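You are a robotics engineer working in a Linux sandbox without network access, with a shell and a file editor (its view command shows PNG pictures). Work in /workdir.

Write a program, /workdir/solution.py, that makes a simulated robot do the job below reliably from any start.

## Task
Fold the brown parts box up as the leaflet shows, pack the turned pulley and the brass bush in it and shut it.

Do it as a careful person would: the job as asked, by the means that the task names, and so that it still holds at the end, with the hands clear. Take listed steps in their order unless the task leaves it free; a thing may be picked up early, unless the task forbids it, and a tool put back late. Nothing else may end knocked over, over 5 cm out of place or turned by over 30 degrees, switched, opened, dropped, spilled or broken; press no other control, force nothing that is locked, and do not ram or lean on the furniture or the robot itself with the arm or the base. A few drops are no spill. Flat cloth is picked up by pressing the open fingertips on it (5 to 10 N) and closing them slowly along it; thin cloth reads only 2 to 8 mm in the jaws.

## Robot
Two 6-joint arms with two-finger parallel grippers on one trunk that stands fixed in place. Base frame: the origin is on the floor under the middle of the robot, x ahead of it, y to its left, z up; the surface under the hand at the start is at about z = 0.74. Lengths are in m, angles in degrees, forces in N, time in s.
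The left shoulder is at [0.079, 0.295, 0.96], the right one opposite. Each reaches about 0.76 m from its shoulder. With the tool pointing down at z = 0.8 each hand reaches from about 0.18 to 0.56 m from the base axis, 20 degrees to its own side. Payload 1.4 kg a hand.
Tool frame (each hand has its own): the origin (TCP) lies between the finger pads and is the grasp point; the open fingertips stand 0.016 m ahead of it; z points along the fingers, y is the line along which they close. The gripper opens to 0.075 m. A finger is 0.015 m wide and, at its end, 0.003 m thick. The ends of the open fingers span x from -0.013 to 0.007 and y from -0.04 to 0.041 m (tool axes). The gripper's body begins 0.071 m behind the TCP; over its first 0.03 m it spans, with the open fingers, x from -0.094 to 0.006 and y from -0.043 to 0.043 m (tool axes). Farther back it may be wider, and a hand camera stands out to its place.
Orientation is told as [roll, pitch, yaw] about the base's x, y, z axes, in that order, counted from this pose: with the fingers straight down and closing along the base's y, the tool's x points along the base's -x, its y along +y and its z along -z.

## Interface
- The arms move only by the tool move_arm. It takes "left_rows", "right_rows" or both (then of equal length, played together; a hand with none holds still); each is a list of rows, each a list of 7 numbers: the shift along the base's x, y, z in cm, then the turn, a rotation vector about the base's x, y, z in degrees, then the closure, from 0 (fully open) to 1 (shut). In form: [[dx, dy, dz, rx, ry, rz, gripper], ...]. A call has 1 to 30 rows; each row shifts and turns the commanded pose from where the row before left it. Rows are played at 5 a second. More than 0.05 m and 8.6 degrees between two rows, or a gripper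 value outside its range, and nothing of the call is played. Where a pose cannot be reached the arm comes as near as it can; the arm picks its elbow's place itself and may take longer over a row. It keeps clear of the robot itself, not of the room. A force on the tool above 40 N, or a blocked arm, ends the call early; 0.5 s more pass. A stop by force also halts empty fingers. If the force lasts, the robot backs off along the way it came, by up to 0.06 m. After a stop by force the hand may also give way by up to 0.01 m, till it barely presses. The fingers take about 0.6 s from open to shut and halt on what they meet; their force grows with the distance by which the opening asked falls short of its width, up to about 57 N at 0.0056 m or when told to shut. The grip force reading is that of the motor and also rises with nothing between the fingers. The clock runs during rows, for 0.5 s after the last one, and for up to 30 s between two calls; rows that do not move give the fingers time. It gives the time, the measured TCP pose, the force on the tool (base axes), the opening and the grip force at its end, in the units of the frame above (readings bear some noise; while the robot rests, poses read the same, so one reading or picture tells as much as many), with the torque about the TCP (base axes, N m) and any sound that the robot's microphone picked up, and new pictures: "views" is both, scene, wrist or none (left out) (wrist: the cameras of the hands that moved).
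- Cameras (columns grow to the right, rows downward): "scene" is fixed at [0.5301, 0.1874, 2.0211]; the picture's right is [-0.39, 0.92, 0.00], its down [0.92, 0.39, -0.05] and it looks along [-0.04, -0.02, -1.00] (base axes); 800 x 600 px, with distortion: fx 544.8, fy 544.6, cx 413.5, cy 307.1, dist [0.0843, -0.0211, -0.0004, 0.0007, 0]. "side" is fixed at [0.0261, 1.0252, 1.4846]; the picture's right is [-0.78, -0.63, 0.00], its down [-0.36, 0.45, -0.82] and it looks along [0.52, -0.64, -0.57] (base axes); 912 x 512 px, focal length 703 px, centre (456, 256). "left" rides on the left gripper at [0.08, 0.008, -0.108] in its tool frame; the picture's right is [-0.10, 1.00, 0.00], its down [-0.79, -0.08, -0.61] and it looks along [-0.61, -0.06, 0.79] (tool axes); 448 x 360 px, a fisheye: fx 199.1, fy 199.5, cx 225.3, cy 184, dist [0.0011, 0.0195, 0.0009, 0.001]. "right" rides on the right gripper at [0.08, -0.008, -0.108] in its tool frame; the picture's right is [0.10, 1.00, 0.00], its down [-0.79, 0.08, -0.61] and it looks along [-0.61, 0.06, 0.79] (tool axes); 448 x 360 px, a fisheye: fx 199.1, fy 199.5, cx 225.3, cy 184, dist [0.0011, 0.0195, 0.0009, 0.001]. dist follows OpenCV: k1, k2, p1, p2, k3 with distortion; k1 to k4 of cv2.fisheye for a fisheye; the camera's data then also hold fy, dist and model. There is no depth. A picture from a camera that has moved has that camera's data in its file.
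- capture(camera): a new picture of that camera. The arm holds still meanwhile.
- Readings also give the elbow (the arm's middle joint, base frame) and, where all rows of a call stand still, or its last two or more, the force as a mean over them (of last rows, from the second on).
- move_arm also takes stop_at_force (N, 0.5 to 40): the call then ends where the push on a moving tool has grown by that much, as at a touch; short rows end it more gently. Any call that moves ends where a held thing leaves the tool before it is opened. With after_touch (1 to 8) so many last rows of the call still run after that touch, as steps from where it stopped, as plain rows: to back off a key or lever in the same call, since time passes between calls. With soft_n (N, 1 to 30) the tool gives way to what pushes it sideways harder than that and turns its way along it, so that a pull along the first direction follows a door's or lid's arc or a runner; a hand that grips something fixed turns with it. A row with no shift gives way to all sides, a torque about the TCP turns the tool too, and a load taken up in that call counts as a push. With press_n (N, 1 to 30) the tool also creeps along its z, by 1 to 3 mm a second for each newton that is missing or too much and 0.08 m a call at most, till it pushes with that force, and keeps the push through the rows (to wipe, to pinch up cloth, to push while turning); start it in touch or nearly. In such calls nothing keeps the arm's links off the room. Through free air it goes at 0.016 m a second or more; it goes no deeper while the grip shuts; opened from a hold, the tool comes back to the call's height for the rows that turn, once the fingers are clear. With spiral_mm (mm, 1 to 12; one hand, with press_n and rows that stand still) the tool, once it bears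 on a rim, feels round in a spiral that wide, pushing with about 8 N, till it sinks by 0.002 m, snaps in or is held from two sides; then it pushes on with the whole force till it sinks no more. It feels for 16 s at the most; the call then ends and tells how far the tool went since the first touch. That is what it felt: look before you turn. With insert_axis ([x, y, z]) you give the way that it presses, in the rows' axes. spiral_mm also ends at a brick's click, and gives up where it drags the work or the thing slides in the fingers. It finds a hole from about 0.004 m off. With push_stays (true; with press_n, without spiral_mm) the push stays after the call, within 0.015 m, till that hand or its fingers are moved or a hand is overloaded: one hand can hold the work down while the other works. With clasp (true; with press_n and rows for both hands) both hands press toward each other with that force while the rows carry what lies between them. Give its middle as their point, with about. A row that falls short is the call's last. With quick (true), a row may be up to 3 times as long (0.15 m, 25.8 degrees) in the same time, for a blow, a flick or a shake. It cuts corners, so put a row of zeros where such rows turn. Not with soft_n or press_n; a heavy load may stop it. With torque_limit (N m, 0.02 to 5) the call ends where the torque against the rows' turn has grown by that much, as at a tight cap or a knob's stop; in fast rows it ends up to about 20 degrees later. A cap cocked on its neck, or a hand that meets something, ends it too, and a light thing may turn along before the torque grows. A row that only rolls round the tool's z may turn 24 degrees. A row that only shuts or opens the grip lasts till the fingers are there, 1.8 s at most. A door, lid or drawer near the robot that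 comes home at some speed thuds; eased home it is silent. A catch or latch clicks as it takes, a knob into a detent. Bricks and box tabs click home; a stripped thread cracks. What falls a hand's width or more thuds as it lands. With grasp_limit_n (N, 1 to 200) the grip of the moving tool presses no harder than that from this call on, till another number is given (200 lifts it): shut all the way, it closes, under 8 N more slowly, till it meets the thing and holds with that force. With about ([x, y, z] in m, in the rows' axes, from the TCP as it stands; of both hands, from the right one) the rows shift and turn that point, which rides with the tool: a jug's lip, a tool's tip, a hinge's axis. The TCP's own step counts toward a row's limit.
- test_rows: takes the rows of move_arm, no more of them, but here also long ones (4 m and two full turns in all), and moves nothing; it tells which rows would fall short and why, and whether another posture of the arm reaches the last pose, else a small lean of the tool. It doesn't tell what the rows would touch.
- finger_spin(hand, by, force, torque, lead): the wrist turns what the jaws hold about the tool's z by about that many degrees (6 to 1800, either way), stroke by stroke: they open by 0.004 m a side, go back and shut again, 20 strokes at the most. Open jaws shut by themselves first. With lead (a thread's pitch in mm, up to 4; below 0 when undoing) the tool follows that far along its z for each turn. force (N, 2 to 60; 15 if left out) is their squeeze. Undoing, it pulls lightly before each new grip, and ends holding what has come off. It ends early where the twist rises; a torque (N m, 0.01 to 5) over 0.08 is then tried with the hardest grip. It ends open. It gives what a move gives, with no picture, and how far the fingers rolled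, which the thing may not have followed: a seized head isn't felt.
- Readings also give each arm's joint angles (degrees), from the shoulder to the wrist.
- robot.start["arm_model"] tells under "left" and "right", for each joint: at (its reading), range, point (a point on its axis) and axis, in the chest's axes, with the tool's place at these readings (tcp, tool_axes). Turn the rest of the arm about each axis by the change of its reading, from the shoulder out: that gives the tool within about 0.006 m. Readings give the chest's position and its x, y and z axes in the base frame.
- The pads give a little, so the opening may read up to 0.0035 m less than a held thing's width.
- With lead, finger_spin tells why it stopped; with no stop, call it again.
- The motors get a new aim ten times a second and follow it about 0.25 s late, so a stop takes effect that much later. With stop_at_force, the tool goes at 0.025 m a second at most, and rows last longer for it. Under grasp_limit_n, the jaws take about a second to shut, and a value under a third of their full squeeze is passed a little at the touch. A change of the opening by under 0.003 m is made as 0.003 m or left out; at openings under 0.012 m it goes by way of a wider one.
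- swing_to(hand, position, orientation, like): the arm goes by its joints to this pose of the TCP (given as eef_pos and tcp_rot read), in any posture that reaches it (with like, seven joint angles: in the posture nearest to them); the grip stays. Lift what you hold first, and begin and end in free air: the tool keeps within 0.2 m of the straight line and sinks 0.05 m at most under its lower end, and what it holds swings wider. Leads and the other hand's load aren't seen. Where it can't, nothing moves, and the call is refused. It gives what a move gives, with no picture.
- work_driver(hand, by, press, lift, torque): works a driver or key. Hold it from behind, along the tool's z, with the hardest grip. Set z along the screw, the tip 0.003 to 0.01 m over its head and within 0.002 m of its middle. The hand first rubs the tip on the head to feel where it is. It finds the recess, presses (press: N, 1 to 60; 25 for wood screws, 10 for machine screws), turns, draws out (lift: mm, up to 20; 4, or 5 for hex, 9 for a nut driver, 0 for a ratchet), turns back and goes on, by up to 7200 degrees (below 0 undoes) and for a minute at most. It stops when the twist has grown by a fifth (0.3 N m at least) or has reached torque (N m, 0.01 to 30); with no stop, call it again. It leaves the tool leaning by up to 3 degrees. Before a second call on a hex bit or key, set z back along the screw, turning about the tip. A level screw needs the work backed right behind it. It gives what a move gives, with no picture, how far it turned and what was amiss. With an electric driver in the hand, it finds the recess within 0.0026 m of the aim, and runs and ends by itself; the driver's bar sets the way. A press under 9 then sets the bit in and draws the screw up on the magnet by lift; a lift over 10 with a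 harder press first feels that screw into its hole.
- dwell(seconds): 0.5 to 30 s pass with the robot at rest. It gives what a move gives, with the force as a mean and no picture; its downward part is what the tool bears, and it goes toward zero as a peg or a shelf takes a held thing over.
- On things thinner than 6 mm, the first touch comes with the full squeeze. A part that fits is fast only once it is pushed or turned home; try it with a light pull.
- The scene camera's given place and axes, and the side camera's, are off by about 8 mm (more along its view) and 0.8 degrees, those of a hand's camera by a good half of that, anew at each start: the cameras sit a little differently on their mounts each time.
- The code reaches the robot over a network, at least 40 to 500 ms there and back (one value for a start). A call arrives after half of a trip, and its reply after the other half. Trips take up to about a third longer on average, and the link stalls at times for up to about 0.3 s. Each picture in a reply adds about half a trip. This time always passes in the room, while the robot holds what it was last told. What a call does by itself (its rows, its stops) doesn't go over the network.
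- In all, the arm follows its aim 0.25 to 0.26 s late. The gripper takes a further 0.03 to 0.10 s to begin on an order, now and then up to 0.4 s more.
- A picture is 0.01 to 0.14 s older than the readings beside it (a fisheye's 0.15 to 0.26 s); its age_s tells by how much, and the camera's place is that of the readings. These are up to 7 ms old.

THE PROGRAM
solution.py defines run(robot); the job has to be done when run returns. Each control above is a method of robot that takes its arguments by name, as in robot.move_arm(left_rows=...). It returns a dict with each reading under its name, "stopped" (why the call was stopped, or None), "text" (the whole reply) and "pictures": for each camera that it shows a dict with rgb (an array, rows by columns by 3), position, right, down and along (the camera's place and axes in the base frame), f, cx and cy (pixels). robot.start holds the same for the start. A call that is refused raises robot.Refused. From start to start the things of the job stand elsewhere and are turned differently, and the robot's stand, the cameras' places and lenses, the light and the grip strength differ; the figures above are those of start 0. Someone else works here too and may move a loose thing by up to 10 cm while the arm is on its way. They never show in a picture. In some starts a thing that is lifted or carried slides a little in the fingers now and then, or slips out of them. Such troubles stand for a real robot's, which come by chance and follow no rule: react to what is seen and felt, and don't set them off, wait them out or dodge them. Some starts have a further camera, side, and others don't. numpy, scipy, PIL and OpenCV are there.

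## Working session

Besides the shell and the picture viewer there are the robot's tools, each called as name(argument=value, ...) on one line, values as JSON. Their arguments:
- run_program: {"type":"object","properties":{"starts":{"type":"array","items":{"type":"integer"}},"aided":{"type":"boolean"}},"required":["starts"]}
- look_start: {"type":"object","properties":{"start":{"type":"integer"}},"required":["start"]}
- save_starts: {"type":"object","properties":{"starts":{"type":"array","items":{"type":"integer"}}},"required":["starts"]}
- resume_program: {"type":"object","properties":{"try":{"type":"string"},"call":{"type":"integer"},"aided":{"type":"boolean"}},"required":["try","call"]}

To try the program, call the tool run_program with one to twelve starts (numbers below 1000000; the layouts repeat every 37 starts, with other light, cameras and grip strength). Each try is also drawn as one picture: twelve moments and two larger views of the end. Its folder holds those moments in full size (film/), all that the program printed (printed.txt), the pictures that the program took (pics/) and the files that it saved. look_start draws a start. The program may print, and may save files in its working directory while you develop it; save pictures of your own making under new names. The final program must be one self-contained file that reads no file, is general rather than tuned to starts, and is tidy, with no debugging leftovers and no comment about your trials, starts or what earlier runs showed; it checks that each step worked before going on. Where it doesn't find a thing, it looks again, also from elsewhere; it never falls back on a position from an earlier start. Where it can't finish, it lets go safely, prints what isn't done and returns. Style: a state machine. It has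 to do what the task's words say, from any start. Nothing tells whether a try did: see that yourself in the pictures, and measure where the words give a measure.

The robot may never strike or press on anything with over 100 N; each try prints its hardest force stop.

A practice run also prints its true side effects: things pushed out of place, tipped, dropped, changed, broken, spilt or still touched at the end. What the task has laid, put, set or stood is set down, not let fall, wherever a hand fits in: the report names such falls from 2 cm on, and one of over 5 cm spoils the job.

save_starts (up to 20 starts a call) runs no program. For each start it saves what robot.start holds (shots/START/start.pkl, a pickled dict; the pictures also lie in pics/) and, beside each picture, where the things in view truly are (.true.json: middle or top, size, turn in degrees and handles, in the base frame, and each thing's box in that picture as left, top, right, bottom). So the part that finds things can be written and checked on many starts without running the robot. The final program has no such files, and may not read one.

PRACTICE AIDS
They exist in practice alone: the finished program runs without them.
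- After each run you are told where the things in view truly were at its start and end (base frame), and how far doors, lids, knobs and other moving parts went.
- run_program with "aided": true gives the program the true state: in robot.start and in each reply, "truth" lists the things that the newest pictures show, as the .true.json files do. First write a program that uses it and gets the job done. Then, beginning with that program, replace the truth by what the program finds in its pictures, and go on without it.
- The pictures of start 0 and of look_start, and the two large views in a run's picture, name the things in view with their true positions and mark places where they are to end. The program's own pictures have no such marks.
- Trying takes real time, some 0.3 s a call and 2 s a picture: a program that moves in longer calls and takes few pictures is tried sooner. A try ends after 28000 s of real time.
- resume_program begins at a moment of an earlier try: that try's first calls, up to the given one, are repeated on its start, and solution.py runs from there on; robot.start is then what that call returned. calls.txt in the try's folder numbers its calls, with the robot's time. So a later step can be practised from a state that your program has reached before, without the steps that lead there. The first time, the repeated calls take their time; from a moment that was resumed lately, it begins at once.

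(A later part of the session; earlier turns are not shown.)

```bash
cd /workdir; cat src/j_job.py
```

```text
# ---------------------------------------------------------------- the job

class Job(Hands):
    """A state machine: each state does one step, checks it and names the next state. After a setback the hands
    back off and the state begins again from what is seen."""

    TRIES = 5
    GOALS = {'survey': 'the box is not folded, the parts are not packed and the box is not shut',
             'pack': 'the parts are not both packed and the box is not shut',
             'shut': 'the box is not shut'}
    CALIBRATION = ((0, 0, 130, 0, 0, 0), (-40, 40, 90, -15, 50, 15), (-40, -40, 70, 20, 70, -15), (30, 0, 60, 25, -20, 25),
                   (0, 50, 60, -10, -70, -25), (-60, -40, 60, 15, -50, 0), (0, 0, 60, 30, 0, -25))

    def __init__(self, robot):
        super().__init__(robot)
        self.views = [View(robot.start['pictures'][hand], self.arms[hand]) for hand in HANDS]
        self.setbacks, self.undone = Counter(), self.GOALS['survey']

    def run(self, state='survey'):
        while state != 'done':
            self.undone = self.GOALS.get(state, self.undone)
            try:
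                state = self.enter(state)
            except (Setback, self.rig.robot.Refused) as setback:
                print(f'{state}: {setback}')
                self.setbacks[state] += 1
                self.back_off()
                if self.setbacks[state] >= self.TRIES:
                    print(f'Stopped at the step "{state}": {self.undone}.')
                    return
        print('The box is folded, packed and shut.')

    def enter(self, state):
        return getattr(self, state)()

    def back_off(self):
        """Lets go of everything and takes the hands out of the way."""
        for hand, arm in self.arms.items():
            if self.rig.carrying and hand == 'right' and arm.opening > 20:
                with suppress(Setback):
                    pose = arm.measured()
                    self.rig.move(hand, [raised(pose, 4 - pose.at[2], opening=0, step=5)], stop_at_force=8)
        self.rig.carrying = False
        for hand, arm in self.arms.items():
            with suppress(Setback):
                pose = arm.measured()
                opening = pose.opening + 14 if arm.aim.opening < pose.opening - .8 else pose.opening
                self.rig.move(hand, [pose._replace(opening=min(opening, FULL_OPENING))], rest=3, grasp_limit_n=200)
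        low = [hand for hand, arm in self.arms.items() if arm.aimed().at[2] < 160]
        for step, waiting in (self.withdraw, low), (self.park, list(HANDS)):
            for hand in HANDS * 2:
                if hand in waiting:
                    with suppress(Setback):
                        step(hand)
                        waiting.remove(hand)

    # -------- getting ready

    def survey(self):
        """Looks at the table from high up and finds the flat blank."""
        def lookout(arm, heading, radius):
            return outward(arm, vec(*arm.root[:2], 290) + about_z(heading)[:, 0] * radius, 16, opening=0)

        for hand, arm in self.arms.items():
            self.rig.move(hand, [lookout(arm, azimuth(arm, arm.aimed().at), 260)])
        for heading, radius in (20, 200), (-35, 220):
            for side, (hand, arm) in zip((1, -1), self.arms.items()):
                self.rig.fly(hand, lookout(arm, side * heading, radius), 3)
                self.views.append(self.view(hand))
        for self.box.place in self.box.search(self.views + [View(self.rig.picture('scene'))]):
            if sum(self.box.locate(view.refresh(), calibrate=True) for view in self.views[::-1]) >= 2:
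                self.room.draw([view.refresh() for view in self.views], self.box.place)
                return 'calibrate'
        self.box.place = None
        raise Setback('the flat blank is nowhere to be seen')

    def study_blank(self, rounds):
        """Looks at the flat blank in many postures, from which the arms' errors follow."""
        for hand in HANDS:
            side = 1 if hand == 'left' else -1
            self.park(other(hand))
            for x, y, z, tilt, spin, lean in rounds:
                at = vec(*self.box.place[:2]) + (x, side * (y + 30), z)
                with suppress(NoWay):
                    self.fly(hand, self.viewpoint(hand, at, (tilt, tilt + 12), side * spin, side * lean), 3)
                    self.views.append(self.view(hand))
                    self.box.locate(self.views[-1], calibrate=True)
            if self.box.lessons[hand] < 3:
                raise Setback(f'the {hand} camera does not see the blank well')

    def calibrate(self):
        self.study_blank(self.CALIBRATION[:4])
        self.room.draw([view.refresh() for view in self.views], self.box.place)
        self.planner = Planner(self.rig, self.room)
        return 'clear'

    def clear(self):
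        """Finds the parts and sets them down where the folding won't sweep them away."""
        for part in PARTS:
            seen = (self.spot_part(view, part, vec(400, -120), 280) for view in self.views[::-1] if view.arm.hand == 'right')
            if part.name not in self.parts and (at := next((at for at in seen if at is not None), None)) is not None:
                self.parts[part.name] = at
        area = self.planner.work_area(self.box.place)
        for part in PARTS:
            at = self.parts[part.name] if part.name in self.parts else self.find(part)
            if area.query(at)[0] < 60 or self.planner.reach('right', at, PACKING_TILT) < 10:
                self.put_aside(part, area)
        return 'place'

    def place(self):
        self.park('right')
        self.look('left')
        self.bring_to('sides')
        self.study_blank(self.CALIBRATION[1:])
        return 'sides'

    # -------- the leaflet's steps

    def sides(self):
        for hand, fold in SIDES.items():
            if self.box.angles.get(fold.name, 0) < 81:
                self.bring_to('sides')
                if self.fold_over(hand, fold) < 81:
                    raise Setback(f'the {fold.name} does not stand')
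                self.box.angles.update({f'{hand} {end} ear': -20 for end in END_NAME.values()})
        return 'ears'

    def ears(self):
        for ear in EARS:
            name = ear_name(*ear)
            if self.box.angles[name] < EAR_IN:
                self.bring_to(name)
                if self.turn_ear(*ear) < EAR_IN - 15:
                    raise Setback(f'the {name} has sprung back')
        self.park(*HANDS)
        return 'front_wall'

    def front_angles(self):
        """The angles of the front wall, and of the inner wall against it."""
        wall, top, inner = (self.box.angles.get(name, 0) for name in ROLLED)
        return wall, top + inner

    def look_at_front(self):
        guesses = [dict(zip(ROLLED, (wall, min(bend, 45), max(bend - 45, 0))))
                   for wall in range(0, 90, 10) for bend in range(0, 130, 15)]
        self.look('right', guesses + [ROLLED], vec(-70, -110, 150))
        return self.front_angles()

    def front_wall(self):
        """Lifts the front wall and the inner wall off the table, so that the jaws get round them."""
        self.bring_to('front')
        self.park('right')
        self.hold('left', INNER_WALL.holder, INNER_WALL.holding)
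        if self.front_angles()[1] < 25:
            self.approach('right', INNER_WALL.beyond(10, 0))
            self.poke('right', INNER_WALL, INNER_WALL.end, INNER_WALL.thrust, 4)
            self.box.angles['wall top'] = 41
            if self.look_at_front()[1] < 25:
                raise Setback('the inner wall is still flat')
        wall = self.front_angles()[0]
        if wall < 35:
            fold = FRONT_WALL
            self.fly('right', in_world(self.box.place, fold.beyond(65, 100, fold.lean)))
            self.go('right', fold.beyond(65, 12, fold.lean, step=20), rest=1)
            if wall < 10:
                self.go('right', *CURL, rest=1)
                self.rig.wait(5)
            self.go('right', fold.beyond(25, 15, fold.lean, step=10), fold.beyond(15, 2, fold.lean), rest=1)
            self.go('right', fold.beyond(0, 2, fold.lean),
                    *(fold.push(angle, 14) for angle in np.linspace(14, fold.end, 10)), rest=1)
            self.rig.wait(8)
            self.go('right', fold.push(70, 14, 0), fold.push(55, 14, 0), fold.push(45, 14, 0, 15), fold.beyond(30, 45, fold.lean))
            self.box.angles['front wall'] = springs_back_to(86)
            if self.look_at_front()[0] < 35:
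                raise Setback('the front wall does not stay up')
        self.withdraw('left')
        return 'roll'

    def roll(self):
        """Rolls the inner wall over the ears and presses its tabs into their slots."""
        self.bring_to('front')
        self.hold('left', ROLL_HOLDER)
        if self.box.angles['front wall'] < 80:
            entry = roll(35, 20, 30, 55, load=0)
            self.fly('right', in_world(self.box.place, shifted(entry, 0, -20, 70)))
            self.go('right', entry._replace(step=15), rest=1)
            for pose in ROLL:
                self.go('right', pose)
            self.go('right', astride(28, 28, 3), astride(20, 33, 2), astride(9, 36), rest=1)
            self.box.angles.update(ROLLED)
        else:
            self.approach('right', astride(9, 36), 80)
        seated = any(self.seat_tabs() for _ in range(3))
        self.go('right', astride(90, 24)._replace(step=15))
        self.let_go('left')
        if self.look_at_front()[0] < 80 or not seated:
            raise Setback('the tabs have not clicked home')
        self.box.angles.update(ROLLED)
        return 'wings'

    def seat_tabs(self):
        """A hard pinch drags the tabs to their slots; a light one lets the rear pad take the inner wall down."""
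        self.rig.heard = ''
        for opening in 30, 26, 22, 18, 14, 8, 0:
            self.go('right', astride(9, opening), rest=3)
        self.press_down((8, 18))
        self.go('right', astride(22, 24), rest=1)
        self.go('right', astride(22, 0), rest=5, grasp_limit_n=10)
        self.press_down((5, 10, 14, 18, 22) if self.arms['right'].opening < 12 else ())
        return 'click' in self.rig.heard

    def press_down(self, forces):
        """Pushes the pinched wall down till both tabs click, and opens the jaws."""
        for force in forces:
            if self.rig.heard.count('click') < 2 and self.tip('right')[2] > 6:
                self.go('right', astride(self.tip('right')[2] - 2, 0, force=-force * Z), rest=2)
        height = self.tip('right')[2]
        self.go('right', astride(height, 0), rest=1)
        self.go('right', astride(height, 24), rest=2, grasp_limit_n=200)

    def wings(self):
        """The lid's wings and flap are creased while the lid still lies on the table, which backs them."""
        for hand, fold in WINGS.items():
            if self.box.angles.get(fold.name, 0) < 86:
                self.bring_to('wings')
                if self.fold_over(hand, fold) < 86:
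                    raise Setback(f'the {fold.name} does not stand')
        return 'flap'

    def flap(self):
        self.bring_to('lid')
        if self.fold_over('left', FLAP) < 40:
            raise Setback('the flap does not stand')
        return 'back_wall'

    def look_at_lid(self):
        """The angles of the back wall and the lid."""
        hinges = {'back wall': (0, 96), 'lid': (0, 96)} if 'lid' in self.box.angles else {'back wall': (0, 96)}
        self.look('left', between(hinges, 4 * len(hinges)), vec(-120, 80, 200))
        return self.box.angles['back wall'], self.box.angles.get('lid', 0)

    def hold_wall_top(self):
        self.park('left')
        self.hold('right', TOP_HOLDER, vec(0, 2, -12), 60)

    def raise_back_wall(self):
        """Pushes the lid from behind till the back wall stands."""
        wall, lid = self.box.angles['back wall'], max(0, self.box.angles.get('lid', 0))
        entry = lid_push(wall - 8, lid, gap=5)
        self.fly('left', in_world(self.box.place, shifted(entry, 0, 60, max(0, 80 - entry.at[2]))))
        self.go('left', shifted(entry, 0, 55, 0), entry, rest=1)
        self.go('left', *(lid_push(angle, lid, .7) for angle in sweep(wall, WALL_UP, 10)), rest=1)
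        return lid

    def back_wall(self):
        self.bring_to('lid')
        self.hold_wall_top()
        if self.box.angles.get('back wall', 0) < 12:
            flap = self.box.angles['flap']
            self.approach('left', flap_pinch(0, flap, 30, 50), 50)
            self.go('left', flap_pinch(0, flap, 30, 50), flap_pinch(0, flap, 30))
            self.pinch_card('left', flap_pinch(0, flap, 0))
            lifts = [flap_pinch(angle, flap, 0) for angle in (10, 20, 26, 35, 43, 50, 55, 60)]
            lifts = [pose for pose in lifts if self.reaches('left', pose)]
            self.go('left', *lifts, rest=1)
            self.rig.wait(6)
            self.go('left', *lifts[:1:-1])
            self.go('left', flap_pinch(26, flap, 30))
            self.go('left', flap_pinch(26, flap, 30, 50))
            self.box.angles['back wall'] = 18
        lid = self.raise_back_wall()
        self.rig.wait(6)
        self.go('left', *(lid_push(angle, lid) for angle in (80, 70, 60, 50)), lid_push(45, lid, gap=25))
        self.box.angles['back wall'] = 42
        self.withdraw('left')
        self.let_go('right')
        if self.look_at_lid()[0] < 30:
            raise Setback('the back wall does not stay up')
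        return 'pack'

    def pack(self):
        """Sets the parts down in the box. One that has slipped into it is taken up again if the fingers fit."""
        self.box.foreign = .2
        for part in PARTS:
            if part.name not in self.packed:
                self.bring_to('lid')
                self.park('left')
                self.look('right')
                at = self.find(part)
                if not self.inside(at) and self.planner.reach('right', at, PACKING_TILT) < 5:
                    self.put_aside(part, cKDTree(self.box.points() * (1, 1, 0)))
                if not self.inside(at) or self.grip_in_box(part):
                    tilt, start = self.pick(part, (PACKING_TILT, 5, 22))
                    slot = -part.slot if any(taken @ part.slot > 0 for taken in self.packed.values()) else part.slot
                    self.set_down(part, start, in_world(self.box.place, part_in_box(part, slot, tilt)), 80)
                    if not self.inside(self.find(part)):
                        raise Setback(f'the {part.name} is not in the box')
                self.packed[part.name] = self.in_box(self.parts.pop(part.name))
        return 'shut'

    def shut(self):
        """The left hand brings the lid over and then backs the box; the right one tucks the flap in."""
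        self.park('right')
        self.look_at_lid()
        self.bring_to('lid')
        self.hold_wall_top()
        lid = self.raise_back_wall()
        self.box.angles.update({'back wall': 60, 'lid': max(lid, 45)})
        self.go('left', *(lid_push(WALL_UP, angle, 1.5) for angle in np.linspace(lid, max(lid, 40), 5)), rest=1)
        self.go('right', TOP_HOLDER, *(TOP_HOLDER._replace(at=vec(0, y, z)) for y, z in ((-62, 66), (-160, 70))))
        self.go('left', *(lid_push(90, angle, 1.5) for angle in (48, 55, 60)), rest=1)
        flap = self.box.angles['flap']
        self.go('right', jaws(vec(0, -140, 130), 38, 58, step=25), Tuck(55, flap).front_only(38, 58, 20),
                Tuck(55, flap).front_only(38, 58), Tuck(55, max(68, flap + 8)).front_only(38, 58), rest=1)
        self.go('left', lid_push(90, 60, gap=20), lid_push(90, 60)._replace(at=vec(0, 100, 125)),
                BACKSTOP._replace(at=vec(0, 100, 70)), BACKSTOP._replace(at=vec(0, 85, 6), step=20),
                raised(BACKSTOP, 3, step=8), BACKSTOP._replace(step=5), BACKSTOP._replace(force=-15 * Z), rest=1)
        self.tuck()
        self.go('left', BACKSTOP._replace(at=vec(0, 88, 2)), BACKSTOP._replace(at=vec(0, 135, 50)))
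        self.rig.wait(8)
        self.withdraw('right')
        self.box.angles.update({'back wall': 89, 'lid': 91, 'flap': 88})
        self.park('right')
        return 'check'

    def tuck(self):
        correction = np.zeros(3)
        bending = [Tuck(lid, flap).front_only(lean, opening) for lid, flap, lean, opening in (
            (54, 72, 36, 58), (53, 80, 32, 54), (52, 90, 28, 50), (52, 100, 25, 46), (53, 110, 24, 42))]
        lowering = [[Tuck(*angles).both() for angles in stage]
                    for stage in ([(55, 116)], [(59, 116), (63, 116)], [(66, 115), (70, 112)])]
        entering = [[Tuck(72, 108).both()]] + [[Tuck(lid, 90).rear_only(lean, opening, vec(0, *force))] for lid, lean, opening, force in (
            (73, 28, 41, (2, -2)), (75, 22, 43, (1, -3)), (77, 16, 46, (0, -3)), (79, 10, 48, (0, -3)))]
        for number, stage in enumerate([bending, *lowering, *entering]):
            self.go('right', *(pose._replace(at=pose.at + correction) for pose in stage), rest=1)
            lag = stage[-1].at - self.tip('right')
            if number <= len(lowering):
                correction += np.clip(lag * (0, .5, .5), -3, 3)
        if lag[2] < -6:
            raise Setback('the flap has not gone in')
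        self.go('right', *(Tuck(lid, 90).rear_only(lean, opening, -force * Z) for lid, lean, opening, force in (
            (84, 4, 43, 3), (90, 0, 42, 4), (90, 0, 42, 7))), rest=2)

    def check(self):
        if sum(self.look_at_lid()) < 170:
            self.setbacks['shut'] += 1
            if self.setbacks['shut'] < self.TRIES:
                return 'shut'
            raise Setback('the lid does not stay shut')
        self.park(*HANDS)
        return 'done'


def run(robot):
    Job(robot).run()
```

```bash
cd /workdir; cat src/e_rig.py src/f_poses.py
```

```text
# ---------------------------------------------------------------- moving

def raised(pose, height, **changes):
    return pose._replace(at=pose.at + height * Z, force=NO_FORCE, **changes)


def shifted(pose, *shift):
    return pose._replace(at=pose.at + shift)


def azimuth(arm, at):
    return atan2(at[..., 1] - arm.root[1], at[..., 0] - arm.root[0])


def outward(arm, at, tilt=0, spin=0, lean=0, opening=None):
    """A world pose in which the hand faces away from its shoulder, or is spun or leant from there."""
    heading = azimuth(arm, at)
    ahead, aside = about_z(heading).T[:2]
    turn = rotation(cross(ahead, Z) * tilt) @ pointing(heading + spin, lean, aside)
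    return Pose(at, turn, opening)


class Rig:
    """Plays the moves of both arms and finds free ways for them."""

    def __init__(self, robot, room):
        self.robot, self.room = robot, room
        self.arms = {hand: Arm(hand, robot.start) for hand in HANDS}
        self.carrying, self.heard, self.slack = False, '', set()
        self.clutter = np.empty((0, 3))

    def take(self, reply):
        for arm in self.arms.values():
            arm.read(reply)
        self.heard += ''.join(line for line in reply['text'].splitlines() if line.startswith('heard'))
        if reply.get('stopped'):
            self.slack = set(HANDS)
            for arm in self.arms.values():
                arm.forget_command()
        return reply

    def play(self, hand, steps, rest=0, resumes=4, **options):
        """Sends steps as rows. A hand whose command a stop has reset takes up its last aim again."""
        arm, steps = self.arms[hand], steps + steps[-1:] * rest
        hands, self.slack = self.slack | {hand}, set()
        rows, origins = {name: [] for name in hands}, []
        for number, step in enumerate(steps):
            moves = {name: self.arms[name].row(step if name == hand else self.arms[name].aim) for name in hands}
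            parts = int(max(max(norm(move[:3]) / 4.9, norm(move[3:]) / 8.5) for move in moves.values())) + 1
            origins += [number] * parts
            for name, move in moves.items():
                grip = float(np.clip(1 - self.arms[name].aim.opening / FULL_OPENING, 0, 1))
                rows[name] += [[*map(float, move / parts), grip]] * parts
        for first in range(0, len(origins), 30):
            chunk = {name + '_rows': rows[name][first:first + 30] for name in hands}
            reply = self.take(self.robot.move_arm(**chunk, views='none', **options))
            if reply['stopped']:
                nearest = min(origins[first:first + 30], key=lambda number: norm(steps[number].joints - arm.joints))
                arm.aim = steps[nearest]
                if 'held thing' in reply['stopped'] and self.carrying:
                    raise Dropped('the part slipped out of the fingers')
                if 'held thing' not in reply['stopped'] or not resumes:
                    raise Setback(reply['stopped'])
                return self.play(hand, steps[nearest:], 0, resumes - 1, **options)
            if 'out of reach' in reply['text']:
                self.resync(hand)
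                raise Setback(f'the {hand} arm fell short')

    def resync(self, hand):
        """Makes the robot's command and this program's record of it agree again."""
        arm = self.arms[hand]
        position, R = arm.reading[0] + TABLE_TOP, arm.reading[1] @ DOWN
        angles = atan2(R[2, 1], R[2, 2]), atan2(-R[2, 0], np.hypot(*R[:2, 0])), atan2(R[1, 0], R[0, 0])
        arm.forget_command()
        arm.aim = arm.aim._replace(joints=arm.joints, force=NO_FORCE)
        self.take(self.robot.swing_to(hand=hand, position=(position / 1e3).tolist(), orientation=list(map(float, angles))))

    def move(self, hand, poses, rest=0, **options):
        self.play(hand, self.arms[hand].steps(poses), rest, **options)

    def wait(self, seconds):
        self.take(self.robot.dwell(seconds=seconds))

    def picture(self, camera):
        return self.robot.capture(camera=camera)['pictures'][camera]

    def margin(self, hand, tcp, R):
        """How many mm TCP poses are from the arm's limits, the trunk and the leaflet; and the balls round the arm."""
        _, balls, margin = self.arms[hand].posture(tcp, R)
        return np.minimum(margin, self.room.gap(balls) - 10), balls

    def margin_of(self, hand, pose):
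        return self.margin(hand, pose.at - pose.turn @ pose.point, pose.turn)[0]

    def partner_balls(self, hand):
        partner = self.arms[other(hand)]
        return partner.unfold(*partner.command)[1]

    def apart(self, hand, pose):
        balls = self.margin(hand, pose.at - pose.turn @ pose.point, pose.turn)[1]
        return gap_between(balls, self.partner_balls(hand))

    def clearance(self, hand, way):
        """The least distance to the other arm, the room and the clutter at each of these joint angles."""
        tcp, R = map(np.array, zip(*(self.arms[hand].true(joints)[:2] for joints in way)))
        margin, balls = self.margin(hand, tcp, R)
        apart = gap_between(balls, self.partner_balls(hand)) - 10
        tips = np.stack([tcp + R @ (TIP + (0, y, 0)) for y in (-38, 0, 38)], 1)
        lowest = np.concatenate([tips, balls[:, 1:9], balls[:, 10:12]], 1)
        floor = lowest[..., 2].min(1) - 10
        if len(self.clutter):
            floor = np.minimum(floor, norm(lowest[:, :, None] - self.clutter).min((1, 2)) - 15)
        return np.minimum(np.minimum(margin + 10, apart), floor)

    def fly(self, hand, pose, rest=0):
        """Goes to a world pose in free air: up, across by the joints, and down."""
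        arm = self.arms[hand]
        start, end = arm.aim.joints, arm.joints_for(pose)
        enough = min(25, *self.clearance(hand, [start, end]) - 4)
        best = -np.inf, None
        for vias in self.detours(arm, arm.aimed(pose.point), pose, start, end):
            stops = [start, *vias, end]
            way = [a + (b - a) * part for a, b in zip(stops, stops[1:]) if abs(b - a).max() > .01
                   for part in np.linspace(0, 1, int(abs(b - a).max() / 6) + 2)[1:]] or [end]
            best = max(best, (self.clearance(hand, way).min(), way), key=lambda entry: entry[0])
            if best[0] >= enough:
                break
        if best[0] < min(enough, 5):
            raise NoWay(f'the {hand} hand finds no free way')
        openings = [arm.aim.opening] * (len(best[1]) // 3) + [arm.aim.opening if pose.opening is None else pose.opening]
        self.play(hand, [Step(joints, openings[min(k, len(openings) - 1)], NO_FORCE, pose.point)
                         for k, joints in enumerate(best[1])], rest)

    def detours(self, arm, here, there, start, end):
        """Lists of joint angles to pass on the way, the shortest first."""
        def joints(pose, near=None):
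            return [arm.joints_for(pose, near)] if arm.posture(pose.at - pose.turn @ pose.point, pose.turn)[2] > 0 else []

        yield []
        spin = np.eye(6)[5] * (end[5] - start[5])
        for height in 110, 170, 240, 310:
            up, down = (joints(raised(pose, max(0, height - pose.at[2])), near) or [near]
                        for pose, near in ((here, start), (there, end)))
            yield from (up + down, up + [up[0] + spin] + down, up + [down[0] - spin] + down)
            for x, share in product((270, 340), (.5, 1, 0)):
                at = vec(x, here.at[1] + share * (there.at[1] - here.at[1]), height + 30)
                yield up + joints(outward(arm, at, 10)) + down

    def park(self, hand):
        """Takes a hand to its own side, as far from the work as the leaflet allows."""
        def merit(pose):
            away = norm((self.clutter - pose.at)[:, :2]).min(initial=200)
            return min(self.margin_of(hand, pose), 40) + .15 * away - .05 * pose.at[2] - .02 * abs(pose.at[1])

        side = 1 if hand == 'left' else -1
        self.fly(hand, max((outward(self.arms[hand], vec(x, side * y, z), opening=0) for z in (170, 290)
                            for x, y in ((290, 300), (250, 350), (240, 420), (200, 490))), key=merit))


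# ---------------------------------------------------------------- poses at the box, in the box frame

SIDE_NAME = {-1: 'left', 1: 'right'}
END_NAME = {-1: 'front', 1: 'back'}
EARS = (1, -1), (1, 1), (-1, -1), (-1, 1)
WALL_UP, EAR_IN, WALL_TOP, WALL_MIDDLE = 88, 76, 61, -57.5


def pressing(x, y, turn, z=CARD):
    return Pose(vec(x, y, z), turn, 0)


def jaws(front, lean, opening, force=NO_FORCE, step=8):
    """Jaws that open along Y and point toward +Y by `lean`, with the front finger's tip at a point."""
    return Pose(front + vec(0, cos(lean), sin(lean)) * opening / 2, pointing(0, lean, Y), opening, force, step)


def pinch(name, point, along, angles, flip, opening=0, step=15):
    """The pads on both faces of a panel, at a point and pointing in a direction given on the flat blank."""
    R, shift = panel_frame(name, angles)
    y, z = flip * R[:, 2], R @ along
    return Pose(R @ vec(*point, CARD / 2) + shift, np.column_stack([cross(y, z), y, z]), opening, step=step)


def ear_name(sx, sy):
    return f'{SIDE_NAME[sx]} {END_NAME[sy]} ear'


def ear_pinch(sx, sy, angle, flip, opening=0, lift=0, side=WALL_UP):
    name = ear_name(sx, sy)
    return pinch(name, (sx * (127 + lift), sy * 96.3), -sx * X, {name: angle, PANELS[name].parent: side}, flip, opening)


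def ear_holder(sx, sy):
    return pressing(-55 * sx, 12 - 124 * sy, pointing(90 - 90 * sx, tilt=20))


def wall_pinch(sx, flip, opening=0, lift=0):
    name = SIDE_NAME[sx] + ' side'
    return pinch(name, (sx * (128 + lift), 0), -sx * X, {name: 90}, flip, opening)


def flap_pinch(back_wall, flap, opening, out=0):
    angles = {'back wall': back_wall, 'flap': min(flap, 120 - back_wall)}
    along = vec(sin(15), -cos(15))
    return pinch('flap', (vec(0, 263) - out * along)[:2], along, angles, -1, opening, 12)


def lid_push(back_wall, lid, force=0., gap=0):
    """Shut fingers behind the lid, near its far end."""
    angles, turn = {'back wall': back_wall, 'lid': lid}, pointing(0, 38 + .15 * lid, -Y)
    _, along, across = panel_frame('lid', angles)[0].T
    inward = -turn[:, 2] if back_wall + lid < 52 else along
    at = folded('lid', vec(0, 232.5), angles) - (21 + .15 * lid) * inward - (2 + gap) * across
    drag = along * np.interp(back_wall, [30, 70], [2, 0]) * (force > 0)
    return Pose(np.maximum(at, (-np.inf, -np.inf, 2)), turn, 0, across * force - drag, 14)


class Fold:
    """Poses of one fingertip that raises a panel lying on the table about its hinge."""

    POKE_LEAN = 9

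    def __init__(self, name, length, heading, holder, end, lean=25, tilt=0, jam=0, hinge=None, opening=37.6, crease=150,
                 thrust=9):
        self.opening, self.crease, self.thrust = opening, crease, thrust
        self.name, self.length, self.heading, self.holder, self.end = name, length, heading, holder, end
        self.lean, self.tilt, self.jam, self.out = lean, tilt, jam, PANELS[name].out
        self.holding = 3 * self.out - 25 * Z
        self.hinge = vec(*PANELS[name].hinge[:2]) if hinge is None else hinge

    def ray(self, angle):
        return self.out * cos(angle) + Z * sin(angle)

    def polar(self, at):
        return np.hypot((at - self.hinge) @ self.out, at[2]), atan2(at[2], (at - self.hinge) @ self.out)

    def pose(self, at, lean, force=NO_FORCE, step=8, tilt=0):
        turn = pointing(self.heading, lean, -self.out, tilt)
        return Pose(at, turn, self.opening, force, step, pad_point(turn, self.out, self.opening))

    def beyond(self, distance, height, lean=POKE_LEAN, force=NO_FORCE, step=5):
        return self.pose(self.hinge + self.out * (self.length + distance) + Z * height, lean, force, step)

    def poke(self, angle, push, lift, grow=0):
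        """The pad pressed against the cut edge, which it takes along by friction."""
        at = self.hinge + self.ray(angle) * (self.length + grow * angle / 60)
        lean = self.POKE_LEAN - .4 * max(0, angle - 30)
        return self.pose(at, lean, lift * self.ray(angle + 90) - push * self.ray(angle), 6)

    def push(self, angle, start=9, load=1, gap=0):
        """The fingertip under the raised edge, then behind the panel."""
        along, across = self.ray(angle), self.ray(angle + 90)
        under = max(0, self.length * sin(min(start, 14)) - 1) / cos(self.lean)
        depth = np.interp(angle, [40, 80], [under, max(under, 12)])
        clear = CARD / 2 + gap + 3 * max(0, sin(angle - 90 + self.lean))
        at = self.hinge + Z * CARD / 2 + along * self.length - across * clear - depth * self.ray(max(angle, 90 - self.lean))
        bending = self.crease * np.radians(.4 * angle + 8) / (self.length - depth) * np.clip((angle - start) / 15, 0, 1)
        force = across * (bending + self.jam * max(0, angle - 131)) - along * np.interp(angle, [40, 70, 100], [5, 2, 0])
        return self.pose(at, self.lean, load * force, 8, self.tilt * np.interp(angle, [40, 100], [0, 1]))

    def key_poses(self):
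        return [self.beyond(12, 0), self.beyond(8, 0, self.lean), self.push(90), self.push(self.end)]


SIDES = {SIDE_NAME[sx]: Fold(SIDE_NAME[sx] + ' side', 58.2, 90, pressing(-46 * sx, 0, pointing(90, 17, sx * X)), 150,
                             jam=.5) for sx in (-1, 1)}
WINGS = {SIDE_NAME[sx]: Fold(SIDE_NAME[sx] + ' wing', 49.8, 90, pressing(-25 * sx, 180, pointing(90, 28, sx * X, 15)), 162,
                             lean=28, tilt=15) for sx in (-1, 1)}
FLAP = Fold('flap', 50, 0, pressing(0, 152, pointing(0, 25, Y)), 103, thrust=14)
INNER_WALL = Fold('inner wall', 60.6, 0, pressing(-15, 20, pointing(0, 15, -Y)), 85, hinge=vec(0, -123), thrust=11)
FRONT_WALL = Fold('front wall', 60, 0, INNER_WALL.holder, 86, lean=38, opening=0, crease=300)
ROLL_HOLDER = pressing(-25, 100, pointing(0, 15, -Y))
TOP_HOLDER = pressing(0, WALL_MIDDLE, pointing(0, 38, Y), WALL_TOP)
BACKSTOP = pressing(0, 62, pointing(0, 26, -Y), 0)


# Shut fingers under the inner wall that lift the front wall off the table with it.
CURL = [FRONT_WALL.pose(vec(0, y, z), FRONT_WALL.lean, vec(0, 3, 1) * load)
        for y, z, load in ((-132, 10, 0), (-127, 23, .5), (-122, 35, 1), (-116, 44, 1))]


def roll(front_wall, bend, lean, opening=None, load=1):
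    """Jaws astride the front wall: the rear finger rolls the inner wall over, the front one backs the wall."""
    angles = {'front wall': front_wall, 'wall top': bend / 2, 'inner wall': bend / 2}
    rear = folded('inner wall', vec(10, -161.4), angles)
    opening = opening or min(70, (rear[1] + 64.5) / cos(lean))
    force = panel_frame('inner wall', angles)[0][:, 2] * min(4, bend / 15 + 1) * load
    return jaws(rear - vec(0, cos(lean), sin(lean)) * opening, lean, opening, force, 6)


ROLL = [roll(*row) for row in (
    (50, 35, 30, 55), (60, 48, 30, 55), (68, 62, 30, 55), (74, 76, 30, 55), (80, 88, 30, 55),
    (85, 100, 30), (88, 112, 28), (90, 125, 24), (90, 140, 20), (90, 152, 14), (90, 162, 9), (90, 170, 5))]


def astride(height, opening, lean=0, force=NO_FORCE):
    """Jaws round the rolled front wall, the front finger against its outside."""
    return Pose(vec(10, -63.5 + max(opening, 11) / 2, height), pointing(0, lean, Y), opening, force, 4)


class Tuck:
    """Open jaws astride the flap's crease: the front tip bends the flap in, the rear one brings the lid down."""

    FLAP_ARM, LID_ARM, LID_LENGTH, LID_TORQUE = 30, 78, 113, 70

    def __init__(self, lid, flap):
        angles, give = {'back wall': 89, 'lid': lid, 'flap': flap}, vec(0, 2)
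        self.front = folded('flap', vec(0, 232.5 + self.FLAP_ARM), angles) + give
        self.rear = folded('lid', vec(0, 119.6 + self.LID_ARM), angles) + give
        _, self.along_flap, across_flap = panel_frame('flap', angles)[0].T
        self.across_lid, self.flap = panel_frame('lid', angles)[0][:, 2], flap
        push = np.interp(flap, [55, 70, 95, 120], [0, 55, 95, 105]) / self.FLAP_ARM
        self.on_flap = across_flap * push
        self.lacking = self.LID_TORQUE - push * (self.FLAP_ARM + self.LID_LENGTH * cos(flap))
        self.across_flap = across_flap

    def front_only(self, lean, opening, gap=0):
        force = self.on_flap + self.along_flap * self.lacking / (self.LID_LENGTH * sin(self.flap))
        return jaws(self.front - gap * self.across_flap, lean, opening, force * (gap == 0))

    def both(self):
        line = self.rear - self.front
        force = self.on_flap + self.across_lid * self.lacking / self.LID_ARM
        return jaws(self.front, atan2(line[2], line[1]), norm(line), force)

    def rear_only(self, lean, opening, force):
        return jaws(self.rear - vec(0, cos(lean), sin(lean)) * opening, lean, opening, force)


def part_in_box(part, at, tilt=PACKING_TILT, heading=0):
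    return Pose(at + Z * (CARD + part.grip), pointing(heading, tilt=tilt), step=8)
```

```bash
cd /workdir; cat src/g_plan.py; cat w/oo; cat w/sm
```

```text
# ---------------------------------------------------------------- where to work

Station = namedtuple('Station', 'usual moments angles swing', defaults=((0,),))
STANDING = {'left side': 90, 'right side': 90}
WALLED = {name: 90 for name in NAMES if name.endswith(('side', 'ear'))}
ROLLED = {'front wall': 90, 'wall top': 82, 'inner wall': 98}


def stations():
    """For each stage: the box's usual place, the hands' most awkward poses there, how the box is folded, and the
    turns through which it arrives."""
    def both(worker, holder, poses):
        return [{worker: pose, other(worker): holder} for pose in poses]

    def folding(folds):
        return [moment for hand, fold in folds.items() for moment in both(hand, fold.holder, fold.key_poses())]

    def turning(sx, sy):
        grips = ((1, -20, 0), (1, 25, 0), (1, 148, 0), (1, 88, 50)) if sy > 0 else (
            (1, -20, 0), (1, 0, 0), (1, 70, 0), (1, 40, 50), (-1, 35, 0), (-1, 140, 0), (-1, 84, 50))
        poses = [ear_pinch(sx, sy, angle, sx * flip, lift=lift) for flip, angle, lift in grips]
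        return Station(vec(385, 0, -90), both(SIDE_NAME[sx], ear_holder(sx, sy), poses), STANDING)

    front = (both('right', INNER_WALL.holder, [INNER_WALL.beyond(15, 0), *FRONT_WALL.key_poses()[1:]])
             + both('right', ROLL_HOLDER, [ROLL[0], ROLL[7], astride(9, 0)]))
    lid = (folding({'left': FLAP}) + both('left', TOP_HOLDER, [
        flap_pinch(55, 55, 0), shifted(lid_push(10, 0), 0, 55, 0), lid_push(88, 40)])
           + both('right', BACKSTOP, [Tuck(55, 116).both(), Tuck(90, 90).rear_only(0, 40, NO_FORCE)])
           + [{'right': part_in_box(part, part.slot)} for part in PARTS])
    return {'sides': Station(vec(385, 0, -90), folding(SIDES), {}),
            **{ear_name(*ear): turning(*ear) for ear in EARS},
            'front': Station(vec(360, -60, 0), front, WALLED, (-60, -40, -20, 0)),
            'wings': Station(vec(285, 0, -90), folding(WINGS), WALLED | ROLLED),
            'lid': Station(vec(355, -65, 0), lid, WALLED | ROLLED, (-60, -40, -20, 0))}


STATIONS = stations()


def compose(places, offsets):
    """Places after moves that are given in the box frame."""
    return places + dot(about_z(places[..., 2]), offsets[..., None, :])


def push_choices():
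    """Pushes of one fingertip on the flat blank's edge: the fingertip's way, and the blank's moves along it."""
    def covered(out, along):
        return on_blank(BLANK, RIM + out * RIM_OUT + along * cross(Z, RIM_OUT)) >= 0

    free = covered(-4, 11) & covered(-4, -11) & (norm(RIM_OUT) > 0)
    for out, along in product((6, 16, 30), (-12, 0, 12)):
        free &= ~covered(out, along)
    ways, moves, gyration = [], [], 135
    for point, out in zip(RIM[free][::3] * (1, 1, 0), RIM_OUT[free][::3]):
        for slant, length in product((-12, 0, 12), (35, 70, 120, 170)):
            direction, lever = about_z(slant) @ -out, point - BLANK_MIDDLE
            rate = cross(lever, direction)[2] / gyration ** 2 + 1e-6
            pivot = BLANK_MIDDLE + cross(Z, direction) / rate
            turns = np.degrees(np.linspace(0, length, 5) * np.sign(rate) / norm(point - pivot))
            moves.append(pivot - about_z(turns) @ pivot + turns[:, None] * Z)
            ways.append([point + 20 * out, *placed(moves[-1], [point + 4 * out])[:, 0]])
    return np.array(ways), np.array(moves), RIM[free][::5]


class Planner:
    """Chooses places for the box and the parts, and ways to get them there."""

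    OFFSETS = grid(span(140, 20), span(180, 20), span(50, 10))
    WAYS, MOVES, EDGE = push_choices()
    STANCES = [(hand, tilt, spin) for tilt in (0, 18, 35) for spin in (0, 65, -65) for hand in HANDS]

    def __init__(self, rig, room):
        self.rig, self.room = rig, room
        self.places = {}
        for name, station in STATIONS.items():
            places = station.usual + self.OFFSETS
            self.places[name] = places[np.argmin(self.shortfall(name, places) + .04 * distance(self.OFFSETS, 0))]
        self.stances = np.zeros(room.SHAPE, int)
        for bit, (hand, tilt, spin) in enumerate(self.STANCES):
            self.stances |= (self.reach(hand, room.cells, tilt, spin) > 12).reshape(room.SHAPE) << bit

    def reach(self, hand, points, tilt, spin=0):
        """The margin of a hand that faces away from its shoulder with its tip at these points."""
        R = about_z(azimuth(self.rig.arms[hand], points)) @ rotation(-Y * tilt) @ pointing(spin)
        return self.rig.margin(hand, points - R @ TIP, R)[0]

    def margin(self, hand, pose, places):
        R = about_z(places[:, 2]) @ pose.turn
        return self.rig.margin(hand, placed(places, [pose.at])[:, 0] - R @ pose.point, R)

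    def shortfall(self, name, places):
        """By how many mm a stage's work lacks room at each of these places."""
        station, reach, apart = STATIONS[name], np.inf, np.inf
        for moment in station.moments:
            margins, balls = zip(*(self.margin(hand, pose, places) for hand, pose in moment.items()))
            reach = np.minimum(reach, np.min(margins, 0))
            apart = np.minimum(apart, gap_between(*balls)) if len(balls) == 2 else apart
        touched = [pose.at for moment in station.moments for pose in moment.values() if pose.at[2] < 8]
        footing = self.room.on_table(placed(places, touched + [vec(-30, 30), vec(30, 30)])).min(1)
        card = placed(places, np.vstack(placed(grid([0], [0], station.swing), card_points(station.angles, 40))))
        trunk = (card[..., 0] - np.where(card[..., 2] > 15, TRUNK_FRONT, 90)).min(1)
        lacks = 12 - reach, 22 - apart, 25 - footing, 20 - self.room.from_leaflet(card).min(1), 15 - trunk
        return sum(np.maximum(lack, 0) for lack in lacks)

    def suits(self, name, place, lenience=0):
        here, there = self.shortfall(name, np.array([place, self.places[name]]))
        return here < there + 8 + 2 * lenience and distance(place, self.places[name]) < 35 + 6 * lenience

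    def push(self, place, goal, parts):
        """The first of a row of pushes that takes the flat blank to a goal: stance, fingertip's way, next place."""
        def leeway(places):
            edge = placed(places, self.EDGE)
            room = [self.room.from_leaflet(edge) - 25, edge[..., 0] - 100, *(norm(edge - at) - 50 for at in parts)]
            return np.minimum(np.min(room, (0, -1)), self.room.on_table(placed(places, [BLANK_MIDDLE]))[..., 0] - 90)

        beam, firsts, best = place[None], None, (np.inf, None)
        least = min(0, leeway(place) - 3)
        for depth in range(7):
            tips = placed(beam, self.WAYS.reshape(-1, 3)).reshape(len(beam), *self.WAYS.shape)
            stances = np.bitwise_and.reduce(self.room.lookup(self.stances, tips), -1)
            good = (stances > 0) & (self.room.on_table(tips).min(-1) > 15)
            for at in parts:
                good &= norm(tips - at).min(-1) > 55
            origin, choice = np.nonzero(good)
            places = compose(beam[origin, None], self.MOVES[choice][:, [2, 4]])
            cost = distance(places[:, 1], goal) + np.where(leeway(places).min(1) < least, np.inf, 0)
            order = np.argsort(cost)[:np.isfinite(cost).sum()]
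            if not len(order):
                break
            keep = order[np.sort(np.unique(np.rint(places[order, 1] / (30, 30, 10)), True, axis=0)[1])[:25]]
            if firsts is None:
                openers = [(stances[0, k], tips[0, k], after) for k, after in zip(choice, places[:, 1])]
            beam, firsts = places[keep, 1], keep if firsts is None else firsts[origin[keep]]
            best = min(best, (cost[keep[0]] + 20 * depth, firsts[0]), key=lambda entry: entry[0])
            if cost[keep[0]] < 20:
                break
        if best[1] is None:
            raise Setback('there is no way to push the blank')
        bits, way, after = openers[best[1]]
        return self.STANCES[int(bits & -bits).bit_length() - 1], way, after

    def carry(self, place, goal):
        """The grip on a side wall that takes the box farthest toward a goal, and the places on the way."""
        places = way_between(place, goal, int(distance(place, goal) / 12) + 2)
        best = None
        for hand, sx, flip in product(HANDS, (-1, 1), (1, -1)):
            margin = np.minimum(*(self.margin(hand, wall_pinch(sx, flip, lift=lift), places)[0] for lift in (0, 40)))
            count = np.cumprod(margin > 3).sum()
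            if count > 1 and (best is None or (count, margin[:count].min()) > best[0]):
                best = (count, margin[:count].min()), (hand, sx, flip, places[:count])
        if best is None:
            raise Setback('no hand reaches a side of the box')
        return best[1]

    def work_area(self, place):
        """Points that the card or a fingertip will pass."""
        points = []
        for name, station in STATIONS.items():
            points += [*placed(way_between(place, self.places[name], 10), card_points(station.angles)),
                       placed(self.places[name], [pose.at for moment in station.moments for pose in moment.values()])]
            place = self.places[name]
        return cKDTree(np.vstack(points) * (1, 1, 0))

    def spot(self, area, origin, tilt, others):
        """A place on the table where a part is out of the way."""
        cells = self.room.cells
        cells = cells[(self.room.on_table(cells) > 40) & (cells[:, 0] > 210) & (cells[:, 1] < 50)]
        good = (self.reach('right', cells, tilt) > 12) & (self.reach('right', cells, PACKING_TILT) > 25)
        for at in others:
            good &= norm(cells - at) > 75
        cells = cells[good]
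        if not len(cells):
            raise Setback('there is no room for the parts')
        return cells[np.argmax(np.minimum(area.query(cells)[0], 100) + np.minimum(self.room.on_table(cells), 70) / 2
                               - .04 * norm(cells - origin))]


#!/bin/bash
# compact: joins TRUE lines to the line before, hides plain OK locates
cd /workdir; d=${D:-$(ls -d runs/* | tail -1)}; echo "== $d"
grep -vE "locate v[0-9]+ . OK L? m[0-9]+ c0.0[0-4] s0.[01][0-9] [^|]*$" $d/out.txt | sed -E 's/^ *([0-9]+) +[0-9.]+ +/\1 /; s/ +/ /g' | awk '/^[0-9]+ TRUE/{sub(/^[0-9]+ TRUE/,""); printf " >%s",$0; next}{printf "\n%s",$0}' | cut -c1-${W:-220} | tail -${1:-200}; echo; date +%H:%M
#!/usr/bin/env python3
"""summary of the last n runs: setbacks, failed looks, stops"""
import sys,glob,re
n=int(sys.argv[1]) if len(sys.argv)>1 else 1
for d in sorted(glob.glob('/workdir/runs/*'))[-n:]:
    try: L=open(d+'/out.txt').read().splitlines()
    except OSError: print(d,'no log'); continue
    st=[l.split()[-1] for l in L if '=====' in l]
    cnt=lambda k:sum(k in l for l in L)
    print(d[14:],'last',st[-1] if st else '-','push',cnt(' push_blank '),'carry',cnt(' carry_box '),'seat',sum('seat_tabs' in l and 'TRUE' not in l for l in L),'FAIL',cnt(' FAIL '),' '.join(L[-1].split()[:2]),L[-1][L[-1].find('real'):])
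    state=''
    for k,l in enumerate(L):
        if '=====' in l: state=l.split()[-1]
        if re.search('SETBACK|STOPPED|CRASH|REFUSED|thud|out of reach',l) and not (state=='roll' and 'held thing' in l):
            print('   ',l.split()[0],state,re.sub(r'enter:\d+ ','',' '.join(l.split()[2:]).replace('; the commanded pose is now the measured one',''))[:170], '>'+' '.join(L[k+1].split()[4:])[:70] if 'SETBACK' in l and k+1<len(L) and 'TRUE' in L[k+1] else '')
```

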